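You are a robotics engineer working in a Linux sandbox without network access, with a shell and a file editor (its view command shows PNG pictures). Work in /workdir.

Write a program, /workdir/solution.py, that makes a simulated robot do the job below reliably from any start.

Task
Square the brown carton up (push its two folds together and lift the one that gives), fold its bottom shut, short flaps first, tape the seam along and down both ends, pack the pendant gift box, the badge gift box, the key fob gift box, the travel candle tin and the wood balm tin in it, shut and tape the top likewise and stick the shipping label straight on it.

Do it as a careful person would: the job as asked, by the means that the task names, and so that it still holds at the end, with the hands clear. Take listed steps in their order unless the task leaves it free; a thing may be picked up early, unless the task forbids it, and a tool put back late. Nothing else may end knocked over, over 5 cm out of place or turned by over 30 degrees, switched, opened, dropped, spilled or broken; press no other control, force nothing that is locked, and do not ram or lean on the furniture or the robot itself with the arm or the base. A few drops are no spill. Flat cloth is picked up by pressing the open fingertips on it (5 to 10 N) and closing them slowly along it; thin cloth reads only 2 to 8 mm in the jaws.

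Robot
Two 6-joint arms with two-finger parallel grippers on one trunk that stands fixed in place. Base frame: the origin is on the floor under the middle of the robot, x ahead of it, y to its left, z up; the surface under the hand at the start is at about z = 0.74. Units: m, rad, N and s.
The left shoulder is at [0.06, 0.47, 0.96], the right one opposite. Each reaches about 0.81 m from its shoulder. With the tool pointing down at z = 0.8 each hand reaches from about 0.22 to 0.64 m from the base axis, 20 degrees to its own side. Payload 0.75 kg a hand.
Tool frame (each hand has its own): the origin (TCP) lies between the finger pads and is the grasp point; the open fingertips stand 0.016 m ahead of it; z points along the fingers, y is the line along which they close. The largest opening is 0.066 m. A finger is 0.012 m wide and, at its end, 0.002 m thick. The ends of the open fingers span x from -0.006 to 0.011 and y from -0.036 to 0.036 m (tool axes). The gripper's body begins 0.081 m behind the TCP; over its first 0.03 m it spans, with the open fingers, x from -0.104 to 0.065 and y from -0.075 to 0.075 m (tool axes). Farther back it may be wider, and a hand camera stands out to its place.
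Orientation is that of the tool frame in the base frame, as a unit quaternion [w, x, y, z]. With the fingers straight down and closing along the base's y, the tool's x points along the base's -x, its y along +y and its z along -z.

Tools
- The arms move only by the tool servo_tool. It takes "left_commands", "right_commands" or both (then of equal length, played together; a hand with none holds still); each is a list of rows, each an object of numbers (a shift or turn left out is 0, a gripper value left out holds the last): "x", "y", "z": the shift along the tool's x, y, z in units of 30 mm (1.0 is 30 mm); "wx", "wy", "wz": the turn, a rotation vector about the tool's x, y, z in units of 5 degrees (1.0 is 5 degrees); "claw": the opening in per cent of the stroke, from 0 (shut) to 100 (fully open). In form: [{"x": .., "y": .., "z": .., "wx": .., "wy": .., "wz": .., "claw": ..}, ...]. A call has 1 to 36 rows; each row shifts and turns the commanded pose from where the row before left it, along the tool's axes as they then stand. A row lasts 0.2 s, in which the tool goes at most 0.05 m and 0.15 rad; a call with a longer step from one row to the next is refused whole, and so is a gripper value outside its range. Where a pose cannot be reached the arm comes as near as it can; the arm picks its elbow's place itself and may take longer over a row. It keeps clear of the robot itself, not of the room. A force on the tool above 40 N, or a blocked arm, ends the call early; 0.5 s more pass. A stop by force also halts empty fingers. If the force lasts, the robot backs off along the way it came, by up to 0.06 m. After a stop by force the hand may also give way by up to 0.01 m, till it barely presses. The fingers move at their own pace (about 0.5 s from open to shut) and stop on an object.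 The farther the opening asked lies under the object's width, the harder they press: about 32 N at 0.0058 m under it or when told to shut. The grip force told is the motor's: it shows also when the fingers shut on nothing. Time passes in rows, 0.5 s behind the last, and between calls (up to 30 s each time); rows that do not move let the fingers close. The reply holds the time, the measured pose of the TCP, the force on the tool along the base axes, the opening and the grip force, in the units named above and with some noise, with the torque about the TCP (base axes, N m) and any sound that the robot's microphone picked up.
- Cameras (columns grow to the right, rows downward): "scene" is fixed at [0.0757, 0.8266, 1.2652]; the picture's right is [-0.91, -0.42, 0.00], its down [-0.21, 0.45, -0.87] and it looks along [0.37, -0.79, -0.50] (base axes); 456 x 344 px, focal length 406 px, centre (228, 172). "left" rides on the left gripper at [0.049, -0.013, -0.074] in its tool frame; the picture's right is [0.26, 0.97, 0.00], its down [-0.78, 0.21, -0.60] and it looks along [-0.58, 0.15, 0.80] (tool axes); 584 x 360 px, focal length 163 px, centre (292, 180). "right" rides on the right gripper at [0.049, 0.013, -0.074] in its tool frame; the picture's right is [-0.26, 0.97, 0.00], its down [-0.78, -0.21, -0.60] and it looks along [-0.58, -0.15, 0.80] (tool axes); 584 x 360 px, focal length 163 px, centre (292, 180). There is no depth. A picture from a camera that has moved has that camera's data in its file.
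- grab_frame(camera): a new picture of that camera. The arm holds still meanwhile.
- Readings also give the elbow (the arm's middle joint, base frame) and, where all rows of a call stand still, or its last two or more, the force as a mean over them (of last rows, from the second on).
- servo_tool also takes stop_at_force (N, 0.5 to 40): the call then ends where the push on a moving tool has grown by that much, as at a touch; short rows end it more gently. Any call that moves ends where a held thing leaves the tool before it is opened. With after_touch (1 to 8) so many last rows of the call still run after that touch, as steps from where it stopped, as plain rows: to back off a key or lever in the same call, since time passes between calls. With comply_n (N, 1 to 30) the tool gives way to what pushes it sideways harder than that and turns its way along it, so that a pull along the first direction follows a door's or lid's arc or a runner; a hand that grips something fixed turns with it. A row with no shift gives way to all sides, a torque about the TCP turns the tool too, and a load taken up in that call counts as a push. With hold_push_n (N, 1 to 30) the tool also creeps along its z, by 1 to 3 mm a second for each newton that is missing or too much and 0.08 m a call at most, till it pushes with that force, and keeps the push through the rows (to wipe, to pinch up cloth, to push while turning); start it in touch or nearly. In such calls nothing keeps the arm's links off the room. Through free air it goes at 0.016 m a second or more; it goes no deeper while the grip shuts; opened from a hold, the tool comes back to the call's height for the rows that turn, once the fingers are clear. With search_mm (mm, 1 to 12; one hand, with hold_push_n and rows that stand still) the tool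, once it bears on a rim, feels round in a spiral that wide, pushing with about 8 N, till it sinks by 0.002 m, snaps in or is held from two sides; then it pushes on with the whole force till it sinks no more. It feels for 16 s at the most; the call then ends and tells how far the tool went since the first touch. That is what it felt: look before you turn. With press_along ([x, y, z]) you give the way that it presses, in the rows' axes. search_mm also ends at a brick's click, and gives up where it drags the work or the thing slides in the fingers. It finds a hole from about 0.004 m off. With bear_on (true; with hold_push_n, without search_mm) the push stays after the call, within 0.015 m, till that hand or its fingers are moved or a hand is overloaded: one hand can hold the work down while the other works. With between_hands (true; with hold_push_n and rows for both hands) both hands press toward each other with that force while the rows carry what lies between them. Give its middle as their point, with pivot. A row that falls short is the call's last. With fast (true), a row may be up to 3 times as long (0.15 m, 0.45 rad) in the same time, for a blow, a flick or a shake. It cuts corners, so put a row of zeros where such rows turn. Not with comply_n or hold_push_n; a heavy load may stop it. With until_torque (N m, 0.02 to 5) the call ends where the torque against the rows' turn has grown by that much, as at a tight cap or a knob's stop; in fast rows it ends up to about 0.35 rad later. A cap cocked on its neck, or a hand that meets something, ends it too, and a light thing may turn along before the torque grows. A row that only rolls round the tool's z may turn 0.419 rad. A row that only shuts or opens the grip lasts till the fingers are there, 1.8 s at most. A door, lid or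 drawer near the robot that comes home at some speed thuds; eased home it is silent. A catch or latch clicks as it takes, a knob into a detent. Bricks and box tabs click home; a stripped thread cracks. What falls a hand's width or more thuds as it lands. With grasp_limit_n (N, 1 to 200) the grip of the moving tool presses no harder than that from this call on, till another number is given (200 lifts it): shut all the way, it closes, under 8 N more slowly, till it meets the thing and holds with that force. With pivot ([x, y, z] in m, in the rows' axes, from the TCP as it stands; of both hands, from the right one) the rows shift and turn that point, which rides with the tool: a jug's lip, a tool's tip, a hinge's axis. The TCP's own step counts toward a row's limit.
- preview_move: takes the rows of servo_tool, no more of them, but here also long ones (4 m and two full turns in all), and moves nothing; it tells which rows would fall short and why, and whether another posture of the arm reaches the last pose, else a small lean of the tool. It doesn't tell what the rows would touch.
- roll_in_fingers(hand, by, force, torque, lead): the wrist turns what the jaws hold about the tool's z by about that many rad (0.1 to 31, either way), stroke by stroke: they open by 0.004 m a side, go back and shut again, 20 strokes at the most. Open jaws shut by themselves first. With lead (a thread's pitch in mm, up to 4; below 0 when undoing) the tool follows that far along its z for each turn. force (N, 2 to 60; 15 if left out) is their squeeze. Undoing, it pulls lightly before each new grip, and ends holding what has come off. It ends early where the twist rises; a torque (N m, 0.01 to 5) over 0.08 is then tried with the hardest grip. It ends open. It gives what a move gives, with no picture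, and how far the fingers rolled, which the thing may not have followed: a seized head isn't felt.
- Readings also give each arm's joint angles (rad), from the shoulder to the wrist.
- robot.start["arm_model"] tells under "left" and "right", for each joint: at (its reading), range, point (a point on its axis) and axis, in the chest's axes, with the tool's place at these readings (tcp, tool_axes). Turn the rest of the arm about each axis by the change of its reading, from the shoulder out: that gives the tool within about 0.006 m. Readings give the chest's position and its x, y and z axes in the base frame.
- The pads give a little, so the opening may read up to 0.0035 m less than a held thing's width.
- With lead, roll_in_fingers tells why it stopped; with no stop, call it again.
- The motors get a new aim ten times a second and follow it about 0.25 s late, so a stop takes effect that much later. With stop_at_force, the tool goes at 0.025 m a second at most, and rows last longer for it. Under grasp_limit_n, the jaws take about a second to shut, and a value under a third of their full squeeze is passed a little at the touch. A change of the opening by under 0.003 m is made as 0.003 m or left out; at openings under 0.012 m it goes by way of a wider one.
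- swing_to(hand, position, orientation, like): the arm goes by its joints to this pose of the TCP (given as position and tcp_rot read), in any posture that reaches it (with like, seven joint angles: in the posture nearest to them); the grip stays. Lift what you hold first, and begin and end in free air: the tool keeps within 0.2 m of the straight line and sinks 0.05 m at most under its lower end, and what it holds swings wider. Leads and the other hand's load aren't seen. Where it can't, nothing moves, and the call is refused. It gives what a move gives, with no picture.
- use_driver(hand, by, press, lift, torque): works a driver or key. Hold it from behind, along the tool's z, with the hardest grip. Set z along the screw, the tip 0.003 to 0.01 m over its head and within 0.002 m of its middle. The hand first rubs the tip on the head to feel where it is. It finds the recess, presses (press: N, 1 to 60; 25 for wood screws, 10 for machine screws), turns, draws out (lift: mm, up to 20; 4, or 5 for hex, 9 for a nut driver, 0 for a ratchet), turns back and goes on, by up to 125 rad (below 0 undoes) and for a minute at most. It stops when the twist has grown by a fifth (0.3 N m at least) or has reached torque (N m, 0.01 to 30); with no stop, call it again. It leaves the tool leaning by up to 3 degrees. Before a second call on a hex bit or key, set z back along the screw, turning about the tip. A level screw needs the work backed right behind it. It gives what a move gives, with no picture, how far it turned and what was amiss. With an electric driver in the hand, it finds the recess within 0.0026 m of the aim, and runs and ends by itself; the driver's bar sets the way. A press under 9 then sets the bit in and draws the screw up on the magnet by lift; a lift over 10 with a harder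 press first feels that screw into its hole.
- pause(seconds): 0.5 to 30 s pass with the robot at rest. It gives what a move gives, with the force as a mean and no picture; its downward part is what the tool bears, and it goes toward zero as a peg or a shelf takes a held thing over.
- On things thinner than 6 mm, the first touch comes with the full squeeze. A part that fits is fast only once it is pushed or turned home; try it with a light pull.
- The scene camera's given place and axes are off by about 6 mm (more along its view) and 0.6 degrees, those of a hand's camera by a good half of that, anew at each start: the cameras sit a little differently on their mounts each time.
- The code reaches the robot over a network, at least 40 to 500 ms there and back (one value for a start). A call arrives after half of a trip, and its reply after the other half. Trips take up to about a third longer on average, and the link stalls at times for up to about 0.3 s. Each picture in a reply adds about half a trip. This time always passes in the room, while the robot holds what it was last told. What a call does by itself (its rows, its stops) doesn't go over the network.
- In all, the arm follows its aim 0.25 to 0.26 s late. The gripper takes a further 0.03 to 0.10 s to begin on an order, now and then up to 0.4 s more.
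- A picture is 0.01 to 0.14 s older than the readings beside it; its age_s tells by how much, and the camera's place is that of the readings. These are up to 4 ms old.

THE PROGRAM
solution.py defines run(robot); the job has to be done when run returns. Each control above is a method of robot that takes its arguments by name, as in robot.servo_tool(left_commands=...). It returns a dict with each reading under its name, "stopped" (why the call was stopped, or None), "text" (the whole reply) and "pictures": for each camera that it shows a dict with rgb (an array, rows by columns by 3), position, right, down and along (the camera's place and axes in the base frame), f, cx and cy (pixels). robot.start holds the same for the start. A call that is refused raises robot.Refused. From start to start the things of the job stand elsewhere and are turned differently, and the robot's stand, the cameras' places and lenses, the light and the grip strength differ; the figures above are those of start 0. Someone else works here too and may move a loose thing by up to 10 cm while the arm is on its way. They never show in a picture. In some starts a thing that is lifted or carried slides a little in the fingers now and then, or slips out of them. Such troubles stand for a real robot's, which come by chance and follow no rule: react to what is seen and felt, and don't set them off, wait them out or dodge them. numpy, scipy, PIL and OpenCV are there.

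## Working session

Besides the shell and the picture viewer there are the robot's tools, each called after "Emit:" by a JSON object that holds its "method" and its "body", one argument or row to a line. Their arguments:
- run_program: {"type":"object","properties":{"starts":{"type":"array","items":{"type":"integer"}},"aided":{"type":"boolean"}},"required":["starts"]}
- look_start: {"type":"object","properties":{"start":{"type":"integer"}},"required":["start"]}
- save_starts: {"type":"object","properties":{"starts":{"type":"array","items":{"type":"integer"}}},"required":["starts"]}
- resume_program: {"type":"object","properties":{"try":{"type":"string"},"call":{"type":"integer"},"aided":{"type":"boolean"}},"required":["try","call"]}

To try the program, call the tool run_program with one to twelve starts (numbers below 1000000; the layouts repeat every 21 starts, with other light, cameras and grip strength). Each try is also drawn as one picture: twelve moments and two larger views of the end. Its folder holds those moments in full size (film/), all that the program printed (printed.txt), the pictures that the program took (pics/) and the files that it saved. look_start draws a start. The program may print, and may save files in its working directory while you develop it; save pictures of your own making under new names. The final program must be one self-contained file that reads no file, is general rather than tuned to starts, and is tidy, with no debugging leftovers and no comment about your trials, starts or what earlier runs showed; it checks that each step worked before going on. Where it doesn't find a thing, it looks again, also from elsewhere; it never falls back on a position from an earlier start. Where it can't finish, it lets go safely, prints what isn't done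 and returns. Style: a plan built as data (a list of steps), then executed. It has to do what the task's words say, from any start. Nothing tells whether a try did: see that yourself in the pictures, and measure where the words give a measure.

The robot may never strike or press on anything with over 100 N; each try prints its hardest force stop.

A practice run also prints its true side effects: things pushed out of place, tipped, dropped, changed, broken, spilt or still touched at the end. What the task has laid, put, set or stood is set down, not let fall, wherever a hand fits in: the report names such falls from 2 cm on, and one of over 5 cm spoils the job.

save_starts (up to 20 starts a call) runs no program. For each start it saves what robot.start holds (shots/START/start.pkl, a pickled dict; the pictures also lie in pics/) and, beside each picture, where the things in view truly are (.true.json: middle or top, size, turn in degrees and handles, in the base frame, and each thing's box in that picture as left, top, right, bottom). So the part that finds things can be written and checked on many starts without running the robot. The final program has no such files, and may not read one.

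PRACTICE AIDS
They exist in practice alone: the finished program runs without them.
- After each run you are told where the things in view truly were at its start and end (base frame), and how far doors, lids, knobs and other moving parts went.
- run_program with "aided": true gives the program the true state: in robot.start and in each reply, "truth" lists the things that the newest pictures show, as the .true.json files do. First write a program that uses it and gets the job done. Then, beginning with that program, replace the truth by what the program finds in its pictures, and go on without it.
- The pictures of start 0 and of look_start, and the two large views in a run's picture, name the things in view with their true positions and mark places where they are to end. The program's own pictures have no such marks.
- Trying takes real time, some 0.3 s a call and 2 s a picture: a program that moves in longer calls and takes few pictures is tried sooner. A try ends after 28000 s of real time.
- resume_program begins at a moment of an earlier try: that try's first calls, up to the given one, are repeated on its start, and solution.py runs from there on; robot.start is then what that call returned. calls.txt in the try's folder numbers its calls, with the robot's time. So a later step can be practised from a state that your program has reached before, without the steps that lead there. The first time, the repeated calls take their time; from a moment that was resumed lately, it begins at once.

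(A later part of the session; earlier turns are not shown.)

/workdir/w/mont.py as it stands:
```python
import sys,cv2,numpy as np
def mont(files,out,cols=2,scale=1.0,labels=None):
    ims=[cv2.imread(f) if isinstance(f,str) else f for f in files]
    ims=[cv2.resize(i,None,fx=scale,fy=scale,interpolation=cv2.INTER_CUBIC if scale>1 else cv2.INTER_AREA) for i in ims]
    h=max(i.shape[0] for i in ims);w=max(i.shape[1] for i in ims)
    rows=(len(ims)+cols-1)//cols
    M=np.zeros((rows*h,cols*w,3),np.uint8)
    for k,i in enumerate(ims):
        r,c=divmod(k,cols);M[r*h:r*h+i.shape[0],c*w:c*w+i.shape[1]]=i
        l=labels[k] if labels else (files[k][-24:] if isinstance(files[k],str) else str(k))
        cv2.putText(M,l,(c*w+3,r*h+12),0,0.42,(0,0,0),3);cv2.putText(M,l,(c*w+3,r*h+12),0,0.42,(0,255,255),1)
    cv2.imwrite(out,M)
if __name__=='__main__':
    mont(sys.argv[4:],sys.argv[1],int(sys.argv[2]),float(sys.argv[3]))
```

View /workdir/runs/112_start123/film.png

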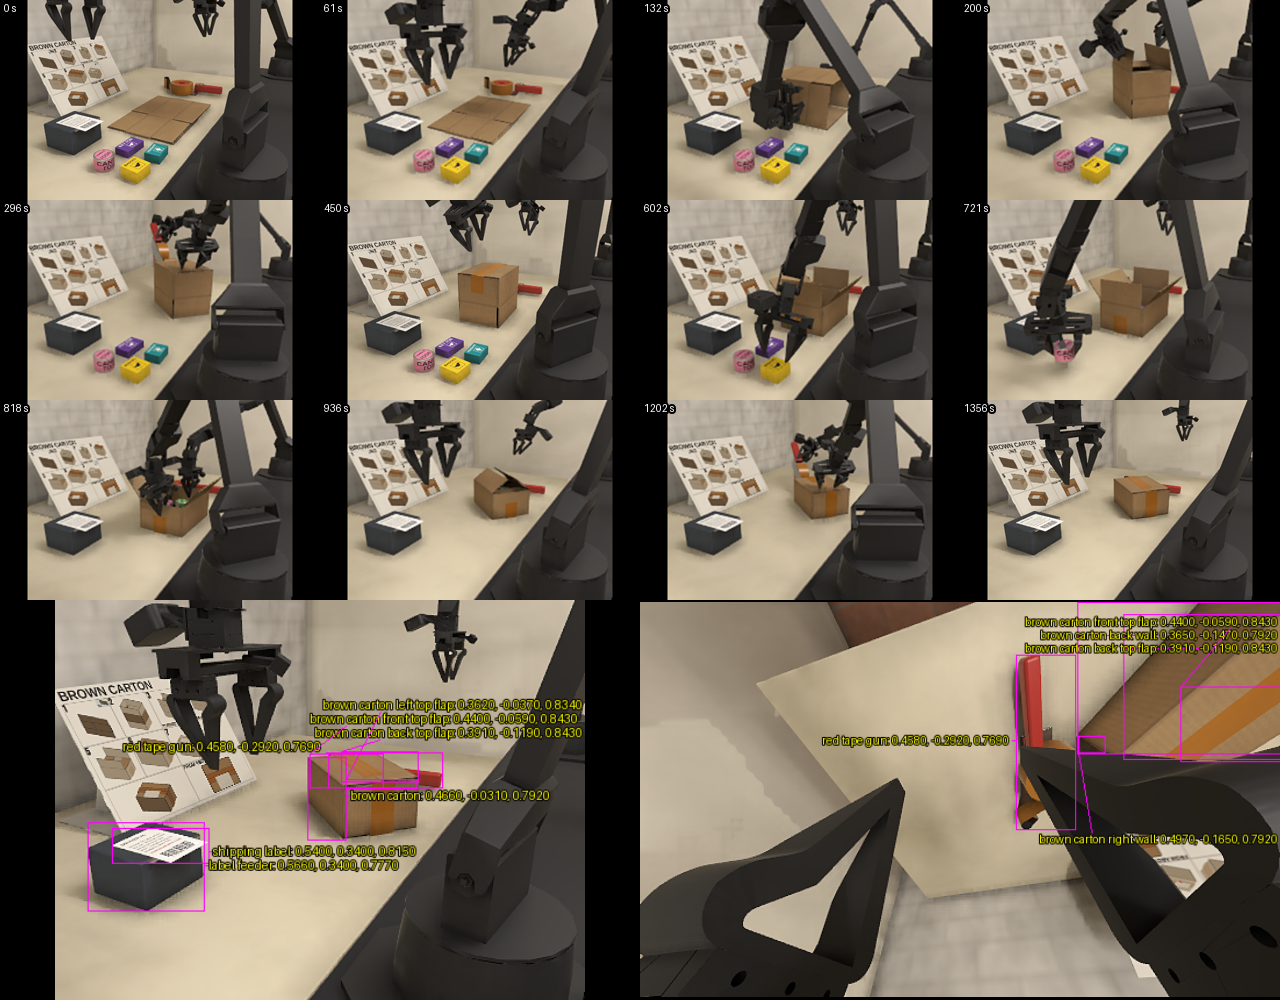

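```bash
cd /workdir; wc -l runs/112_start123/calls.txt; cut -c1-200 runs/112_start123/calls.txt | grep -n -i -E "stop|left the|snap|rip" | tail -40; ls runs/112_start123/pics | grep png | tail -110 | tr '\n' ' '
```

```text
823 runs/112_start123/calls.txt
221_right.png 235_right.png 244_right.png 255_right.png 264_right.png 282_right.png 284_right.png 288_right.png 294_left.png 295_right.png 297_left.png 298_right.png 306_left.png 307_right.png 308_scene.png 322_left.png 323_right.png 324_scene.png 338_left.png 339_right.png 340_scene.png 347_left.png 348_right.png 349_scene.png 351_left.png 356_left.png 366_left.png 367_right.png 368_scene.png 378_left.png 382_left.png 388_left.png 396_left.png 397_right.png 398_scene.png 410_left.png 414_left.png 420_left.png 430_left.png 431_right.png 432_scene.png 443_left.png 447_left.png 449_left.png 457_left.png 458_right.png 459_scene.png 470_left.png 474_right.png 477_right.png 487_left.png 488_right.png 489_scene.png 501_right.png 521_left.png 522_right.png 523_scene.png 567_left.png 568_right.png 569_scene.png 575_right.png 584_right.png 606_left.png 607_right.png 608_scene.png 614_right.png 616_right.png 622_right.png 625_right.png 629_right.png 640_right.png 647_right.png 654_right.png 667_right.png 678_right.png 686_right.png 694_right.png 705_right.png 707_right.png 711_right.png 717_left.png 718_right.png 720_left.png 721_right.png 732_left.png 733_right.png 734_scene.png 736_left.png 737_right.png 739_left.png 740_right.png 749_right.png 751_right.png 761_right.png 764_right.png 768_right.png 778_right.png 784_right.png 791_right.png 803_right.png 813_right.png 826_right.png 838_right.png 851_right.png 853_right.png 856_right.png 863_left.png 864_right.png 866_left.png 867_right.png 
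```

```bash
cd /workdir; python3 w/ends.py 112 105 106 107 108 111 117; cp w/a.png w/a1.png; python3 w/ends.py 112 126 127 128 129 140; cp w/a.png w/a2.png
```

```text
(no output)
```

```bash
cd /workdir/runs/112_start123; sed -n '540,823p' calls.txt | cut -c1-110 | awk 'NR%1==0' | head -120; cd pics; python3 /workdir/w/mont.py /workdir/w/a.png 4 0.55 569_scene.png 575_right.png 584_right.png 606_left.png 607_right.png 608_scene.png 614_right.png 616_right.png 622_right.png 625_right.png 629_right.png 640_right.png 647_right.png 654_right.png 667_right.png 678_right.png 686_right.png 694_right.png 705_right.png 707_right.png 717_left.png 718_right.png 720_left.png 721_right.png
```

```text
540 918.8 s swing_to
541 919.8 s swing_to
542 920.8 s swing_to
543 921.7 s servo_tool
544 922.7 s servo_tool
545 924.1 s servo_tool
546 925.4 s servo_tool
547 926.8 s servo_tool
548 928.1 s servo_tool
549 930.2 s swing_to
550 931.1 s swing_to
551 932.7 s servo_tool
552 933.7 s servo_tool
553 935.1 s servo_tool
554 936.4 s servo_tool
555 937.8 s servo_tool
556 938.9 s servo_tool
557 941.9 s swing_to
558 944.6 s servo_tool
559 944.8 s grab_frame
560 945.2 s grab_frame
561 945.6 s grab_frame
562 948.4 s servo_tool
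563 949.8 s servo_tool
564 950.7 s servo_tool
565 953.3 s servo_tool
566 960.7 s servo_tool
567 961.0 s grab_frame
568 962.1 s servo_tool
569 962.4 s grab_frame
570 964.3 s servo_tool
571 965.3 s servo_tool
572 966.9 s servo_tool
573 968.0 s servo_tool
574 969.1 s servo_tool
575 969.4 s grab_frame
576 977.1 s servo_tool
577 978.5 s servo_tool
578 978.8 s grab_frame
579 983.3 s servo_tool
580 986.5 s servo_tool
581 987.7 s servo_tool
582 988.0 s grab_frame
583 989.1 s servo_tool
584 990.0 s servo_tool
585 991.0 s servo_tool
586 992.1 s servo_tool
587 993.1 s servo_tool
588 994.2 s servo_tool
589 995.1 s servo_tool
590 996.5 s servo_tool
591 997.5 s servo_tool
592 997.7 s grab_frame
593 998.8 s servo_tool
594 1000.2 s servo_tool
595 1001.3 s servo_tool
596 1002.2 s servo_tool
597 1003.6 s servo_tool
598 1004.6 s servo_tool
599 1004.9 s grab_frame
600 1006.0 s servo_tool
601 1007.0 s servo_tool
602 1008.3 s servo_tool
603 1009.8 s servo_tool
604 1016.2 s servo_tool
605 1017.3 s servo_tool
606 1017.5 s grab_frame
607 1018.6 s servo_tool
608 1019.7 s servo_tool
609 1020.7 s servo_tool
610 1021.7 s servo_tool
611 1023.1 s servo_tool
612 1026.8 s servo_tool
613 1028.2 s servo_tool
614 1029.4 s servo_tool
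615 1030.8 s servo_tool
616 1034.3 s servo_tool
617 1036.1 s servo_tool
618 1037.4 s servo_tool
619 1037.7 s grab_frame
620 1038.8 s servo_tool
621 1039.8 s servo_tool
622 1040.8 s servo_tool
623 1041.8 s servo_tool
624 1043.3 s servo_tool
625 1048.7 s servo_tool
626 1050.1 s servo_tool
627 1054.1 s servo_tool
628 1055.0 s servo_tool
629 1055.3 s grab_frame
630 1056.4 s servo_tool
631 1057.4 s servo_tool
632 1058.4 s servo_tool
633 1059.3 s servo_tool
634 1060.5 s servo_tool
635 1061.8 s servo_tool
636 1063.0 s servo_tool
637 1063.3 s grab_frame
638 1064.4 s servo_tool
639 1065.4 s servo_tool
640 1066.4 s servo_tool
641 1067.3 s servo_tool
642 1068.5 s servo_tool
643 1069.8 s servo_tool
644 1071.0 s servo_tool
645 1071.3 s grab_frame
646 1072.4 s servo_tool
647 1073.6 s servo_tool
648 1075.0 s servo_tool
649 1077.5 s servo_tool
650 1079.7 s servo_tool
651 1081.1 s servo_tool
652 1082.3 s servo_tool
653 1084.2 s servo_tool
654 1087.4 s servo_tool
655 1091.8 s servo_tool
656 1092.0 s grab_frame
657 1096.8 s servo_tool
658 1097.0 s grab_frame
659 1098.8 s servo_tool
```

View /workdir/w/a.png

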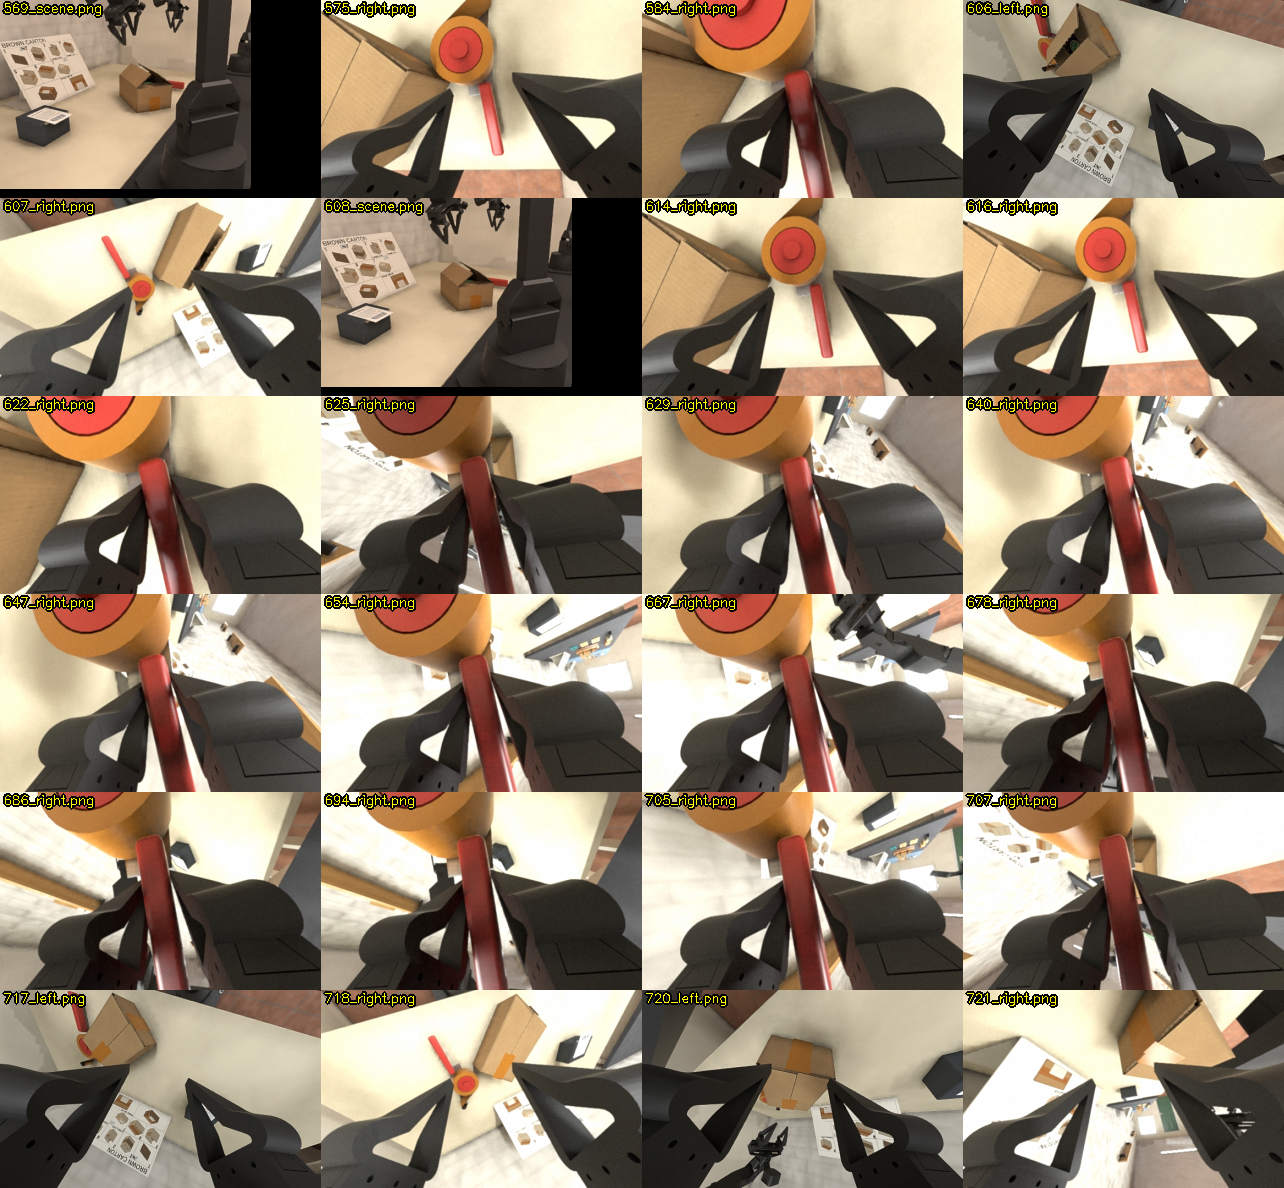

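```bash
cd /workdir/runs/112_start123/pics; python3 /workdir/w/mont.py /workdir/w/a.png 3 0.8 567_left.png 568_right.png 584_right.png 717_left.png 720_left.png 721_right.png 863_left.png 866_left.png 867_right.png 864_right.png 739_left.png 740_right.png; sed -n '505,545p' ../calls.txt | tr '\n' ';'; ls ../film
```

```text
505 868.7 s servo_tool;506 869.6 s servo_tool;507 870.8 s servo_tool;508 872.0 s servo_tool;509 873.2 s servo_tool;510 874.4 s servo_tool;511 875.6 s servo_tool;512 876.6 s servo_tool;513 877.5 s servo_tool;514 878.7 s servo_tool;515 879.7 s servo_tool;516 880.6 s servo_tool;517 881.6 s servo_tool;518 883.0 s servo_tool;519 885.6 s servo_tool;520 888.4 s servo_tool;521 888.6 s grab_frame;522 889.0 s grab_frame;523 889.4 s grab_frame;524 892.5 s servo_tool;525 893.9 s servo_tool;526 894.9 s servo_tool;527 897.5 s servo_tool;528 905.0 s servo_tool;529 905.2 s grab_frame;530 906.9 s servo_tool;531 907.9 s servo_tool;532 908.9 s servo_tool;533 910.4 s servo_tool;534 911.4 s servo_tool;535 912.4 s servo_tool;536 913.4 s servo_tool;537 914.5 s servo_tool;538 914.8 s grab_frame;539 917.8 s servo_tool;540 918.8 s swing_to;541 919.8 s swing_to;542 920.8 s swing_to;543 921.7 s servo_tool;544 922.7 s servo_tool;545 924.1 s servo_tool;00_0s.png
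01_61s.png
02_132s.png
03_200s.png
04_296s.png
05_450s.png
06_602s.png
07_721s.png
08_818s.png
09_936s.png
10_1202s.png
11_1356s.png
```

View /workdir/w/a.png

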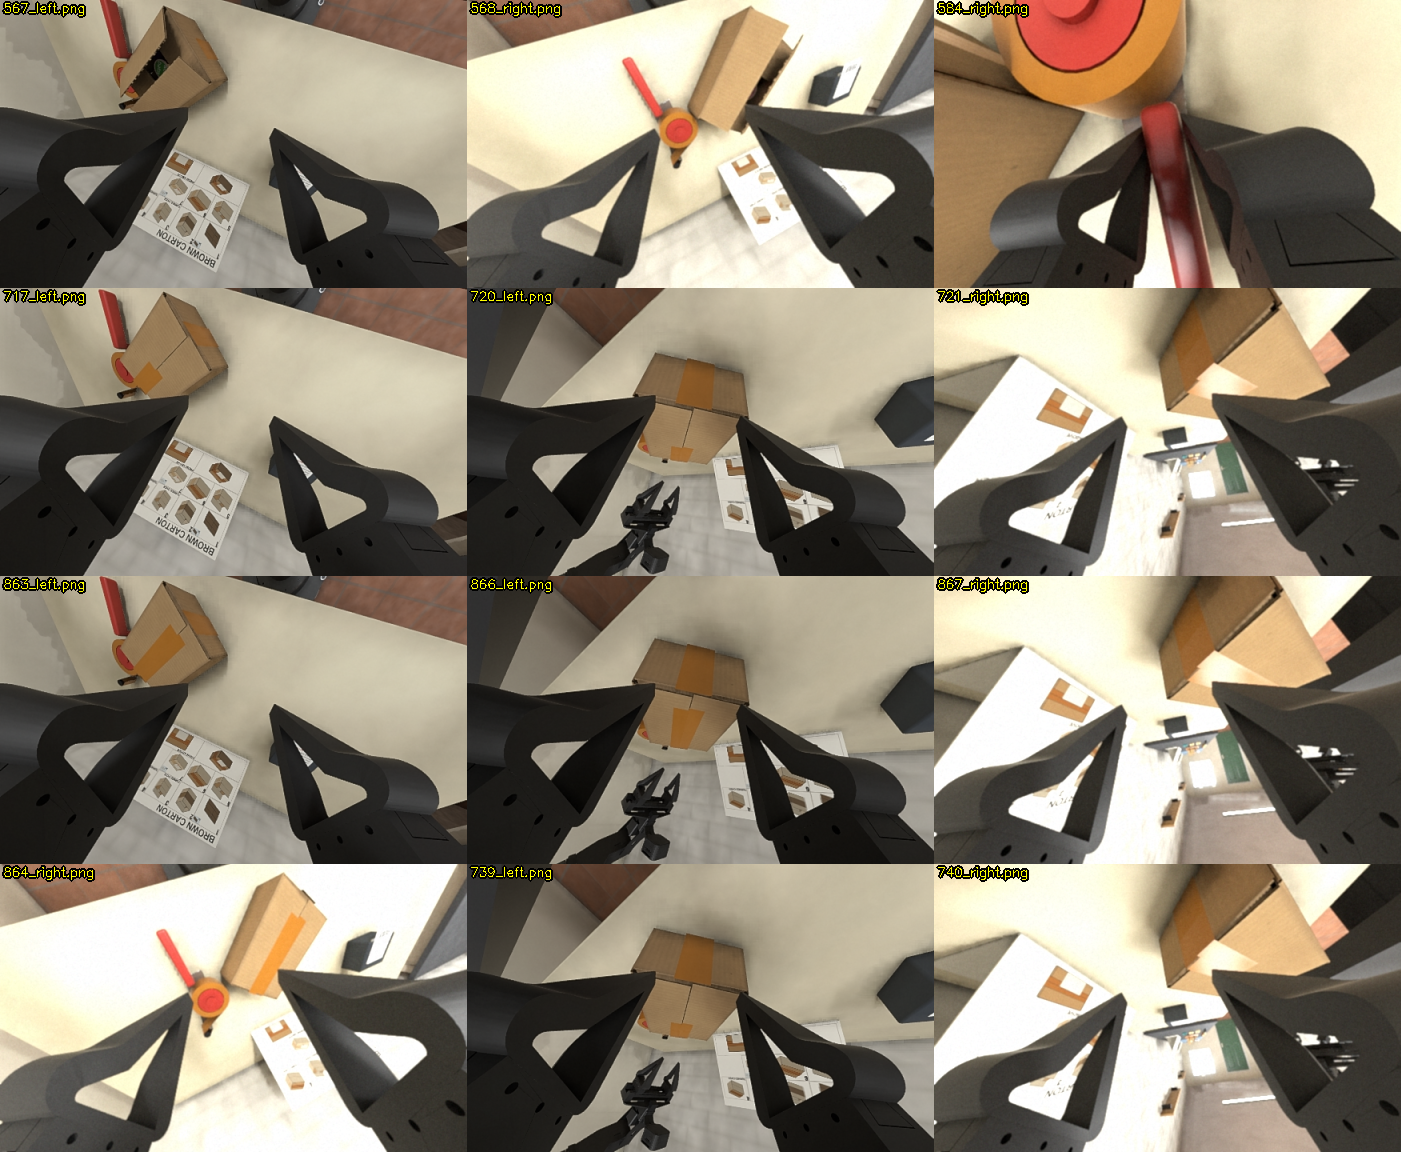

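```bash
cd /workdir/runs/112_start123/pics; python3 /workdir/w/mont.py /workdir/w/a.png 3 0.75 457_left.png 458_right.png 459_scene.png 487_left.png 488_right.png 489_scene.png 521_left.png 522_right.png 523_scene.png 567_left.png 568_right.png 569_scene.png; cat /workdir/w/src/7_carton*
```

```text
# ---------------------------------------------------------------- turning and folding

STANDING = TABLE + 0.051 + FLAP
SEATED = TABLE + 0.051 + BOARD / 2
ON_ITS_SIDE = TABLE + WIDTH / 2 + BOARD
SHORT_RIM, LONG_RIM = 0.0475, 0.051
TOP, END = LONG_RIM + BOARD / 2, (LENGTH + BOARD) / 2


def level(x, y, z, yaw=0):
    return shift(x, y, z) @ turn(Z, yaw)


def slew(job, end):
    """Bring the shut carton to another place on the table."""
    for _ in range(3):
        drag(job, job.carton.deck(), end, 0.092, TOP, 5)
        watch(job)
        track(job)
        distance, angle = apart(job.carton.deck(), end)
        if distance < 0.015 and angle < 0.1:
            return
    raise Trouble("the carton does not follow the fingers")


def roll(job, first, last, grip, end, top):
    """Take the carton between both hands by its end walls, and set it down at `end` with its top facing `top`.

    The hands roll from `first` to `last`: at 0 their cameras face the robot, at 90 upward.
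    `grip` gives how far ahead of the middle they hold at 0, how far above it, and by how much the
    right hand is above that and the left below: so their squeeze brings leaning walls square.
    """
    rig, before, start = job.rig, job.carton, job.carton.deck()

    def turned():
        return along(job.carton.pose, Z) @ top > 0.7

    def square():
        return abs(job.carton.squared - 90) < 6

    def hands(frame, t, play=0, squeeze=0):
        angle = first + t * (last - first)
        tilt = 9 * sin(angle)
        return both(lambda s: tip(vec(grip[0], s * (END + play), grip[1] - s * grip[2]),
                                  pointing(vec(sin(tilt), -s * cos(tilt), 0), -X), -s * squeeze * Y)
                    .moved(frame @ turn(Y, angle)))

    def aloft(frame):
        return shift(0, 0, 0.905 - frame[2, 3]) @ frame

    if turned():
        if square():
            return
        first = last
    rig.travel(hands(shift(0.11 * Z) @ start, 0, 0.035), claw=94)
    rig.move(hands(shift(0.03 * Z) @ start, 0, 0.018), hands(start, 0, 0.014))
    rig.settle(*HANDS)
    rig.move(hands(start, 0), hands(start, 0, 0, 10), step=0.004)
    try:
        rig.move(*[hands(blend(aloft(start), aloft(end), t), t, 0, 10) for t in np.linspace(0, 1, 13)], step=0.015)
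    except Blocked:
        rig.move(hands(aloft(start), 0, 0, 10), hands(start, 0, 0, 10), step=0.01)
        raise
    rig.move(hands(shift(0.012 * Z) @ end, 1, 0, 10), step=0.012)
    rig.move(hands(shift(-0.002 * Z) @ end, 1, 0, 10), step=0.004)
    rig.move(*[hands(end, 1, 0, squeeze) for squeeze in (8, 6, 4, 2, 0)], hands(end, 1, 0.014), step=0.002)
    rig.move(hands(shift(0.02 * Z) @ end, 1, 0.025), hands(shift(0.11 * Z) @ end, 1, 0.045))
    job.carton = replace(before, pose=end @ turn(Y, last - first) @ inv(start) @ before.pose, squared=88)
    watch(job)
    track(job, guesses=[job.carton, before], squared=4)
    if not turned():
        raise Trouble("the carton has slipped from the hands")
    if not square():
        raise Trouble("the walls are not square")


def fold_short_flaps(job, to):
    """Push both short flaps in and crease them in the jaws, so that they stay in.

    The push begins briskly, since the open tube shears under a slow one. While the hands hold
    the end walls they take the carton to `to`.
    """
    rig, deck = job.rig, job.carton.deck()

    def pushing(angle, radius, tilt, gap=0.003):
        inward, height = radius * sin(angle) - gap * cos(angle), radius * cos(angle) + gap * sin(angle)
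        return both(lambda s: tip(vec(0, s * (LENGTH / 2 - inward), SHORT_RIM + height), leaning(s, tilt)).moved(deck))

    def astride(inward, height, tilt, frame=deck):
        return both(lambda s: tip(vec(0, s * (LENGTH / 2 - inward), SHORT_RIM + height), leaning(s, tilt)).moved(frame))

    rig.travel(pushing(-20, 0.1, 45), claw=0)
    rig.move(pushing(-15, 0.06, 50))
    rig.move(pushing(25, 0.06, 47), pushing(55, 0.057, 41), step=0.044, swivel=0.13)
    rig.move(*[pushing(a, 0.055, 55 - 0.3 * a) for a in range(60, 91, 10)],
             *[pushing(a, 0.05, 28 - (a - 90) / 4) for a in range(100, 131, 10)], step=0.012)
    rig.move(*[pushing(a, 0.05, 22) for a in range(120, 50, -15)], astride(0.016, 0.045, 8))
    rig.move(astride(0.016, 0.03, 8), claw=85)
    rig.move(astride(0.016, -0.042, 8), step=0.01)
    rig.move(astride(0.008, -0.042, 5), claw=40)
    rig.move(astride(0.004, -0.042, 2), claw=10)
    rig.hold(*HANDS)
    if min(rig.reading[hand + "_grip_force"] for hand in HANDS) < 4:
        raise Trouble("a short flap is not in the jaws")
    rig.move(astride(0.005, -0.042, 6), claw=22)
    rig.move(*[astride(0.005, -0.042 + 0.012 * sin(180 * t) ** 0.5, 6, blend(deck, to, t))
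               for t in np.linspace(0.05, 0.95, 10)], astride(0.005, -0.042, 6, to), step=0.015)
    rig.move(astride(0.016, -0.035, 10, to), claw=85)
    rig.move(astride(0.016, 0.03, 22, to), step=0.015)
    poses = {hand: rig.goal(hand).pose for hand in HANDS}
    rig.move({hand: tip(apply(pose, TIP) + Z * 0.075, homeward(hand, pose, 40)) for hand, pose in poses.items()})
    job.carton = replace(job.carton.folded(SHORT, 98), pose=to @ inv(deck) @ job.carton.pose)
    watch(job)
    track(job, squared=3)


def on_long_flap(side, angle, radius, gap):
    """A point off the outer face of the far (1) or near (-1) long flap."""
    inward, height = radius * sin(angle) - gap * cos(angle), radius * cos(angle) + gap * sin(angle)
    return vec(side * (WIDTH / 2 + 0.001 - inward), 0, LONG_RIM + height)


def fold_long_flaps(job, to):
    """Fold the long flaps one after the other, and slide the carton to `to` while both are down.

    A push on one flap would shove the light carton away: so the other finger takes it up, first
    low on its own flap and then by holding the folded flap down. The flaps spring back half way.
    """
    rig, before, deck = job.rig, job.carton, job.carton.deck()
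    rest = dict(zip((before.upper_end(), -before.upper_end()), before.long_flaps()))
    first = 1 if rest[1] > max(rest[-1], 25) else -1
    ways, across, extra = {1: tilted(DOWN, 52, 50), -1: tilted(DOWN, 210, 42)}, deck[:3, 0], 0

    def finger(side, angle, force=0, out=0, frame=deck, thrust=0):
        radius, slope = np.interp(angle, (-45, 0, 35, 90), (0.068, 0.064, 0.063, 0.056)) + out, max(angle, 0)
        push = -force * vec(side * cos(slope), 0, sin(slope)) - side * thrust * X
        return tip(on_long_flap(side, angle, radius, 0.004), ways[side], push).moved(frame)

    def pushing(angle, force=0, out=0, frame=deck):
        return both(lambda s: finger(s, angle, force, out, frame))

    def resistance(side, angle):
        stiffest = 7 if abs(rest[side]) < 20 else 2.5
        return np.clip(0.55 * (angle - rest[side]), 0, np.interp(angle, (25, 65, 90), (stiffest, 4, 5)))

    def bend(goals):
        """The left arm is soft across the seam, so its push is made up until it keeps step."""
        nonlocal extra
        for _ in range(4):
            rig.move({**goals, "left": replace(goals["left"], push=goals["left"].push - extra * across)}, step=0.008)
            lag = rig.miss("left") @ across
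            extra = np.clip(extra + 150 * lag, -6, 9)
            if abs(lag) < 0.005:
                return

    def fold(side, backing):
        for angle in (8, 15, 23, 32, 45, 60, 75, 90):
            force = resistance(side, angle)
            bend(both(lambda s: finger(s, angle, force) if s == side else backing(thrust=force * cos(angle))))

    start = {side: min(angle, 5) for side, angle in rest.items()}
    rig.travel(both(lambda s: finger(s, start[s] / 2 - 12, out=0.075)),
               both(lambda s: finger(s, start[s] - 14, out=0.035)), claw=0)
    rig.move(both(lambda s: finger(s, start[s] - 10)))
    rig.settle(*HANDS)
    for angle in np.arange(min(start.values()), 0, 12):
        bend(both(lambda s: finger(s, angle, min(resistance(1, angle), resistance(-1, angle)))))
    low = partial(finger, -first, 6, out=-0.024)
    bend(both(lambda s: finger(s, 0, resistance(s, 0)) if s == first else low(thrust=resistance(first, 0))))
    fold(first, low)
    extra = 0
    bend(both(lambda s: finger(s, 90, 12) if s == first else finger(s, 0, resistance(s, 0))))
    fold(-first, partial(finger, first, 90, 12))
    rig.move(pushing(90, 10), pushing(90, 6), pushing(90, 6, frame=to), step=0.008)
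    rig.move(*[pushing(angle, 0, out, to) for angle, out in ((80, 0), (60, 0), (40, 0.007), (25, 0.037))], step=0.012)
    before = job.carton = replace(before, pose=to @ inv(deck) @ before.pose)
    watch(job)
    track(job, guesses=[before.folded(walls, 49) for walls in (LONG, LONG[:1], LONG[1:])], squared=2, flaps=(8, 0))
    if job.carton.long_flaps().min() < 35:
        raise Trouble("a long flap still stands up")
    if apart(job.carton.deck(), to)[0] > 0.02:
        raise Trouble("the carton has slid away")


def spread_long_flaps(job):
    """Bend both long flaps out, to make room for a hand in the carton."""
    rig, deck = job.rig, job.carton.deck()
    ways = {1: tilted(turn(Z, 90) @ DOWN, 124, 36), -1: tilted(turn(Z, -90) @ DOWN, 289, 33)}

    def pushing(angle, radius, force=0):
        return both(lambda s: tip(on_long_flap(s, angle, radius, -0.004), ways[s],
                                  force * vec(s * cos(angle), 0, sin(angle)), PAD * vec(1, -1, 1)).moved(deck))

    rig.travel(pushing(6, 0.11), claw=100)
    rig.move(pushing(10, 0.06))
    rig.settle(*HANDS)
    forces = {0: 0, -8: 4, -20: 6, -35: 6, -50: 6, -65: 5, -80: 5}
    rig.move(*[pushing(angle, 0.06, force) for angle, force in forces.items()], step=0.008)
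    rig.move(*[pushing(angle, 0.06) for angle in (-65, -45, -25)], pushing(-10, 0.11), step=0.012)
    job.carton = job.carton.folded(LONG, -40)
    watch(job)
    track(job, flaps=(12, 0))
    if job.carton.long_flaps().max() > -22:
        raise Trouble("a long flap still stands up")
```

View /workdir/w/a.png

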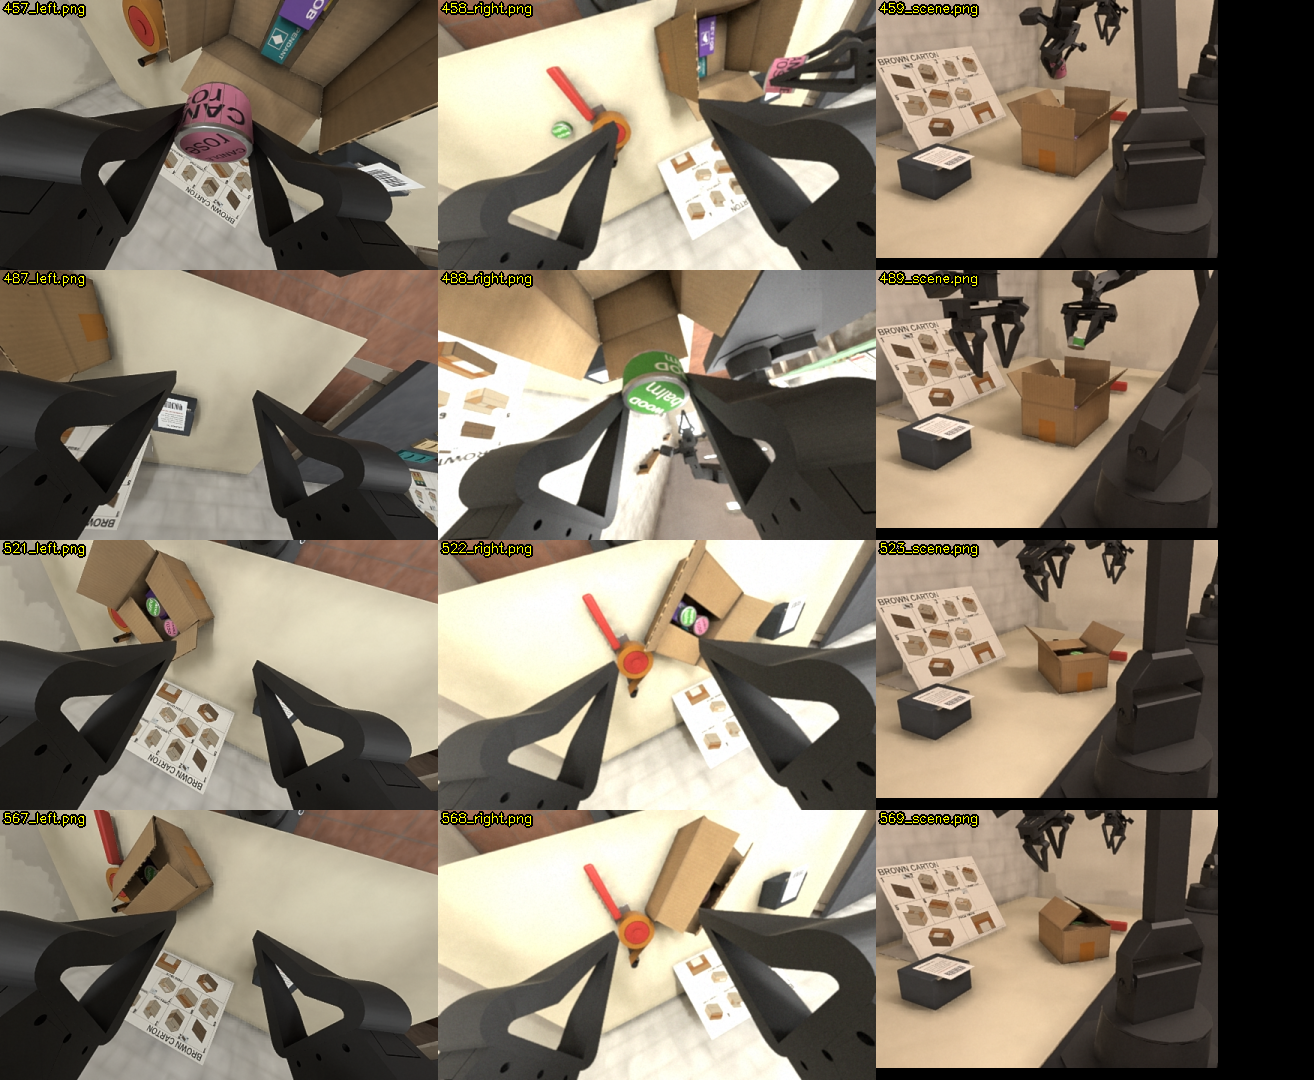

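```bash
cd /workdir; cat w/src/9_plan*; cat w/src/5_motion*
```

```text
# ---------------------------------------------------------------- the plan

BOTTOM_UP, TOP_UP = (level(0.41, -0.085, height, 47) for height in (STANDING, SEATED))
LABEL_PLACE = level(0.031, 0, TOP, 180)
PLAN = [
    ("look round and calibrate the arms", survey),
    ("square the carton up", square_up),
    ("stand it bottom up", roll, 0, 90, (-0.035, 0.032, 0.008), level(0.385, 0, STANDING), -Z),
    ("fold the bottom's short flaps", fold_short_flaps, BOTTOM_UP),
    ("fold the bottom's long flaps", fold_long_flaps, BOTTOM_UP),
    ("tape the bottom", tape),
    ("turn the carton straight", slew, level(0.41, 0, STANDING)),
    ("lay it on its side", roll, 90, 0, (-0.035, 0.028, 0), level(0.345, 0.02, ON_ITS_SIDE), X),
    ("stand it on its bottom", roll, 9, -81, (0.026, 0.034, 0), level(0.36, 0.045, SEATED), Z),
    ("open the top wide", spread_long_flaps),
    ("pack the pendant gift box", pack, PENDANT, level(0.037, 0, FLOOR)),
    ("pack the badge gift box", pack, BADGE, level(-0.036, 0, FLOOR, 180)),
    ("pack the key fob gift box", pack, KEY_FOB, level(-0.03, 0, FLOOR + 2 * BADGE.height, 180)),
    ("pack the travel candle tin", pack, CANDLE, level(0.0425, 0.001, FLOOR + 2 * PENDANT.height)),
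    ("pack the wood balm tin", pack, BALM, level(-0.02, 0.002, FLOOR + 2 * (BADGE.height + KEY_FOB.height), 90)),
    ("fold the top's short flaps", fold_short_flaps, TOP_UP),
    ("fold the top's long flaps", fold_long_flaps, TOP_UP),
    ("tape the top", tape),
    ("lay the label on", lay_label, LABEL_PLACE),
    ("press the label down", press_label, LABEL_PLACE),
]


def withdraw(job, hand):
    """Open a hand where it is, lift it clear of the work and bring it to rest."""
    rig = job.rig
    rig.arms[hand].weight = 0
    rig.swing(hand, rig.joints(hand))
    rig.grip(hand, 100)
    with suppress(Trouble):
        rig.nudge(**{hand: along(rig.goal(hand).pose, -0.015 * Z)})
        while rig.goal(hand).pose[2, 3] < 1:
            rig.nudge(**{hand: 0.04 * Z})
    rig.swing(hand, vec(*REST))


def let_go(job):
    """Put back what the hands hold, and bring them clear; a hand that holds nothing goes first."""
    for hand in sorted(HANDS, key=lambda hand: hand in job.put_back):
        for _ in range(2):
            with suppress(Trouble, job.rig.robot.Refused):
                if hand in job.put_back:
                    job.put_back[hand](job)
                    job.put_back.clear()
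        with suppress(Trouble, job.rig.robot.Refused):
            withdraw(job, hand)
    job.put_back.clear()


def carry_out(job, name, action, *arguments):
    """Try a step up to three times; tells whether it worked."""
    for attempt in range(3):
        try:
            if attempt and job.carton is not None and job.carton.squared > 30:
                watch(job)
                track(job, squared=3, flaps=(8, 0))
            action(job, *arguments)
            return True
        except (Trouble, job.rig.robot.Refused) as why:
            print(f"Could not {name}: {why}.")
            let_go(job)
    return False


def run(robot):
    job = Job(robot)
    for number, step in enumerate(PLAN):
        if not carry_out(job, *step):
            print("Not done:", "; ".join(name for name, *_ in PLAN[number:]))
            return
    print("The carton is packed, taped and labelled.")

# ---------------------------------------------------------------- motion

STIFFNESS = vec(75, 250, 220, 75, 150, 13)            # N m / rad
FRICTION = vec(1.8, 13.0, 8.0, 4.0, 4.0, 3.8) / 1000  # rad that a joint trails its command
SAG = vec(0, 0.045, 0.016, 0.113, 0.13, 0)            # rad / m of the hand's lever
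TIP = vec(0.003, 0, 0.016)
FINGER = 0.033
EMPTY = 0.012                                         # jaws closer than this hold no load


@dataclass
class Goal:
    """A true pose of the tool, and the force that it is to push with at a point of the tool."""
    pose: np.ndarray
    push: np.ndarray = field(default_factory=lambda: np.zeros(3))
    at: np.ndarray = field(default_factory=TIP.copy)

    def moved(self, T):
        return replace(self, pose=T @ self.pose, push=along(T, self.push))

    def toward(self, other, t):
        pose = blend(self.pose @ shift(other.at), other.pose @ shift(other.at), t) @ shift(-other.at)
        return Goal(pose, (1 - t) * self.push + t * other.push, other.at)


def tip(point, way, push=0 * Z, at=TIP):
    """The goal that brings the fingertips (or the tool's point `at`) to a point."""
    return Goal(shift(point) @ attitude(way) @ shift(-at), np.array(push, float), at)


def steps(A, B, step, swivel):
    """How many steps of at most this length (m) and turn (rad) lead from one pose to another."""
    return int(max(np.divide(apart(A, B), (step, swivel)))) + 1


class Arm:
    """Turns true joint angles into commands that allow for offsets, friction, sag and loads."""

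    def __init__(self, hand, read):
        self.hand = hand
        self.offset = np.zeros(6)
        self.weight, self.weight_at = 0, np.zeros(3)
        self.anchor(read)

    def anchor(self, q):
        self.q = self.strained = q
        self.goal = Goal(forward(self.hand, q))
        self.sent = forward(self.hand, q - self.offset)
        self.slack, self.trim = np.zeros(6), np.zeros(6)

    def solve(self, pose, near=None):
        q = inverse(self.hand, pose, self.q if near is None else near)
        read = q - self.offset
        if apart(forward(self.hand, q), pose)[0] > 0.004 or (read < JOINT_LOW).any() or (read > JOINT_HIGH).any():
            raise Trouble(f"the {self.hand} arm cannot reach {place(pose).round(2)}")
        return q

    def command(self, q, goal):
        load = torques(self.hand, q, goal.at, goal.push) + torques(self.hand, q, self.weight_at, Z * self.weight)
        strained = q + self.trim + load / STIFFNESS
        self.slack = np.clip(self.slack + (strained - self.strained) / 0.0015, -1, 1)
        self.q, self.goal, self.strained = q, goal, strained
        lift = SAG * torques(self.hand, q, -Z * 0.12, Z)
        return forward(self.hand, strained - self.offset + self.slack * FRICTION + lift)

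    def row(self, pose):
        step, self.sent = inv(self.sent) @ pose, pose
        values = np.r_[place(step) / 0.03, np.degrees(rotvec(step)) / 5]
        return dict(zip(("x", "y", "z", "wx", "wy", "wz"), values.tolist()))


class Rig:
    """The robot's arms, cameras and microphone."""

    def __init__(self, robot):
        self.robot, self.reading, self.sounds = robot, robot.start, []
        self.calibration = Calibration()
        self.arms = {hand: Arm(hand, self.read(hand)) for hand in HANDS}
        self.whites = {name: View(picture).white for name, picture in robot.start["pictures"].items()}

    def call(self, tool, **arguments):
        reply = getattr(self.robot, tool)(**arguments)
        self.sounds += [line for line in reply["text"].splitlines() if line.startswith("heard")]
        if "left_position" in reply:
            self.reading = reply
        return reply

    def heard(self, sound):
        """Whether this sound has come since it was last asked."""
        heard, self.sounds = any(sound in line for line in self.sounds), []
        return heard

    def read(self, hand):
        return np.delete(self.reading[hand + "_joint angles"], 2)

    def joints(self, hand):
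        return self.read(hand) + self.arms[hand].offset

    def tool(self, hand):
        return forward(hand, self.joints(hand))

    def goal(self, hand):
        return self.arms[hand].goal

    def gap(self, hand):
        return self.reading[hand + "_finger_gap"]

    def adopt(self, calibration):
        self.calibration = calibration
        for hand, arm in self.arms.items():
            change, arm.offset = calibration.offset[hand] - arm.offset, calibration.offset[hand]
            arm.q, arm.strained = arm.q + change, arm.strained + change
            arm.goal = Goal(forward(hand, arm.q))

    def look(self, camera):
        view = View(self.call("grab_frame", camera=camera)["pictures"][camera], self.whites[camera])
        view.camera = camera
        if camera in HANDS:
            view.joints = self.read(camera)
            view.in_tool = inv(forward(camera, view.joints)) @ view.told
        view.pose = self.calibration.pose(view)
        return view

    def send(self, tracks, claw, **options):
        """Send tracks as rows; returns why the robot stopped, if it did."""
        poses = {hand: [self.arms[hand].command(*step) for step in track] for hand, track in tracks.items()}
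        rows = {hand: [] for hand in tracks}
        for step in zip(*poses.values()):
            ends = {hand: (self.arms[hand].sent, pose) for hand, pose in zip(poses, step)}
            parts = max(steps(*pair, 0.045, 0.14) for pair in ends.values())
            for hand, pair in ends.items():
                rows[hand] += [self.arms[hand].row(blend(*pair, (k + 1) / parts)) for k in range(parts)]
        for hand, opening in claw.items():
            if opening is not None:
                rows[hand][0]["claw"] = float(opening)
        for first in range(0, max(map(len, rows.values())), 36):
            commands = {hand + "_commands": rows[hand][first:first + 36] for hand in rows}
            reply = self.call("servo_tool", **commands, **options)
            if reply["stopped"] or "out of reach" in reply["text"]:
                return reply["stopped"] or "a pose is out of reach"

    def play(self, tracks, claw=None, **options):
        """Play, for each hand, a list of (joint angles, goal); the lists are equally long.

        Joint friction alone can read as a force stop, so a move is taken up again while it gets on.
        """
        claw = claw if isinstance(claw, dict) else dict.fromkeys(tracks, claw)
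        idle, stalls = {hand: (arm.q, arm.goal) for hand, arm in self.arms.items()}, 0
        while why := self.send(tracks, claw, **options):
            for hand in HANDS:
                self.swing(hand, self.joints(hand))
            distances = sum(norm([q - self.joints(hand) for q, _ in track], axis=1) for hand, track in tracks.items())
            stalls += distances.argmin() < 2
            if stalls > 3 or any(arm.weight and self.gap(hand) < EMPTY for hand, arm in self.arms.items()):
                raise Blocked(why)
            tracks = {hand: tracks.get(hand, [idle[hand]] * len(distances))[distances.argmin():] for hand in HANDS}

    def move(self, *stages, step=0.02, swivel=0.08, **options):
        """Go in straight lines through stages, each of them a goal for one hand or both."""
        tracks = {hand: [(self.arms[hand].q, self.goal(hand))] for hand in stages[0]}
        for stage in stages:
            n = max(steps(tracks[hand][-1][1].pose, stage[hand].pose, step, swivel) for hand in tracks)
            for hand, track in tracks.items():
                q, start = track[-1]
                for k in range(n):
                    goal = start.toward(stage[hand], (k + 1) / n)
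                    track.append((self.arms[hand].solve(goal.pose, q), goal))
        self.play({hand: track[1:] for hand, track in tracks.items()}, **options)

    def travel(self, *stages, step=0.035, swivel=0.12, **options):
        """Go through free air by the joints; a stage gives each hand a goal or joint angles."""
        tracks = {hand: [self.arms[hand].q] for hand in stages[0]}
        for stage in stages:
            ends, n = {}, 1
            for hand, track in tracks.items():
                end = stage[hand]
                ends[hand] = self.arms[hand].solve(end.pose, track[-1]) if isinstance(end, Goal) else np.array(end)
                poses = [forward(hand, q) for q in np.linspace(track[-1], ends[hand], 11)]
                n = max(n, *[steps(*pair, step / 10, swivel / 10) for pair in zip(poses, poses[1:])])
            for hand, track in tracks.items():
                track += list(np.linspace(track[-1], ends[hand], n + 1)[1:])
        for hand in tracks:
            self.arms[hand].trim = np.zeros(6)
        self.play({h: [(q, Goal(forward(h, q))) for q in track[1:]] for h, track in tracks.items()}, **options)

    def swing(self, hand, q):
        """A joint move by the robot itself: it can flip the wrist, and it sets the command anew."""
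        arm = self.arms[hand]
        arm.anchor(q)
        arm.sent = arm.command(q, arm.goal)
        for _ in range(2):
            why = self.call("swing_to", hand=hand, position=place(arm.sent).tolist(),
                            orientation=np.roll(Rotation.from_matrix(arm.sent[:3, :3]).as_quat(), 1).tolist(),
                            like=np.insert(q - arm.offset, 2, 0).tolist())["stopped"]
            if not why:
                return
        arm.anchor(self.joints(hand))
        raise Blocked(why)

    def hold(self, *hands, **options):
        self.play({hand: [(self.arms[hand].q, self.goal(hand))] for hand in hands}, **options)

    def grip(self, hand, opening, limit=200):
        self.hold(hand, claw=opening, grasp_limit_n=limit)

    def miss(self, hand):
        """How far the point that the goal is about lies from where it should."""
        goal = self.goal(hand)
        return apply(self.tool(hand), goal.at) - apply(goal.pose, goal.at)

    def settle(self, *hands, within=0.0012):
        """Take out what friction has left, in free air."""
        for _ in range(3):
            astray = [hand for hand in hands if norm(self.miss(hand)) > within]
            if not astray:
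                return
            for hand in astray:
                self.arms[hand].trim += 0.7 * (self.arms[hand].q - self.joints(hand))
            self.hold(*astray)

    def nudge(self, step=0.02, claw=None, **shifts):
        """Shift hands from their goals, and end their push."""
        self.move({h: Goal(shift(d) @ self.goal(h).pose) for h, d in shifts.items()}, step=step, claw=claw)
```

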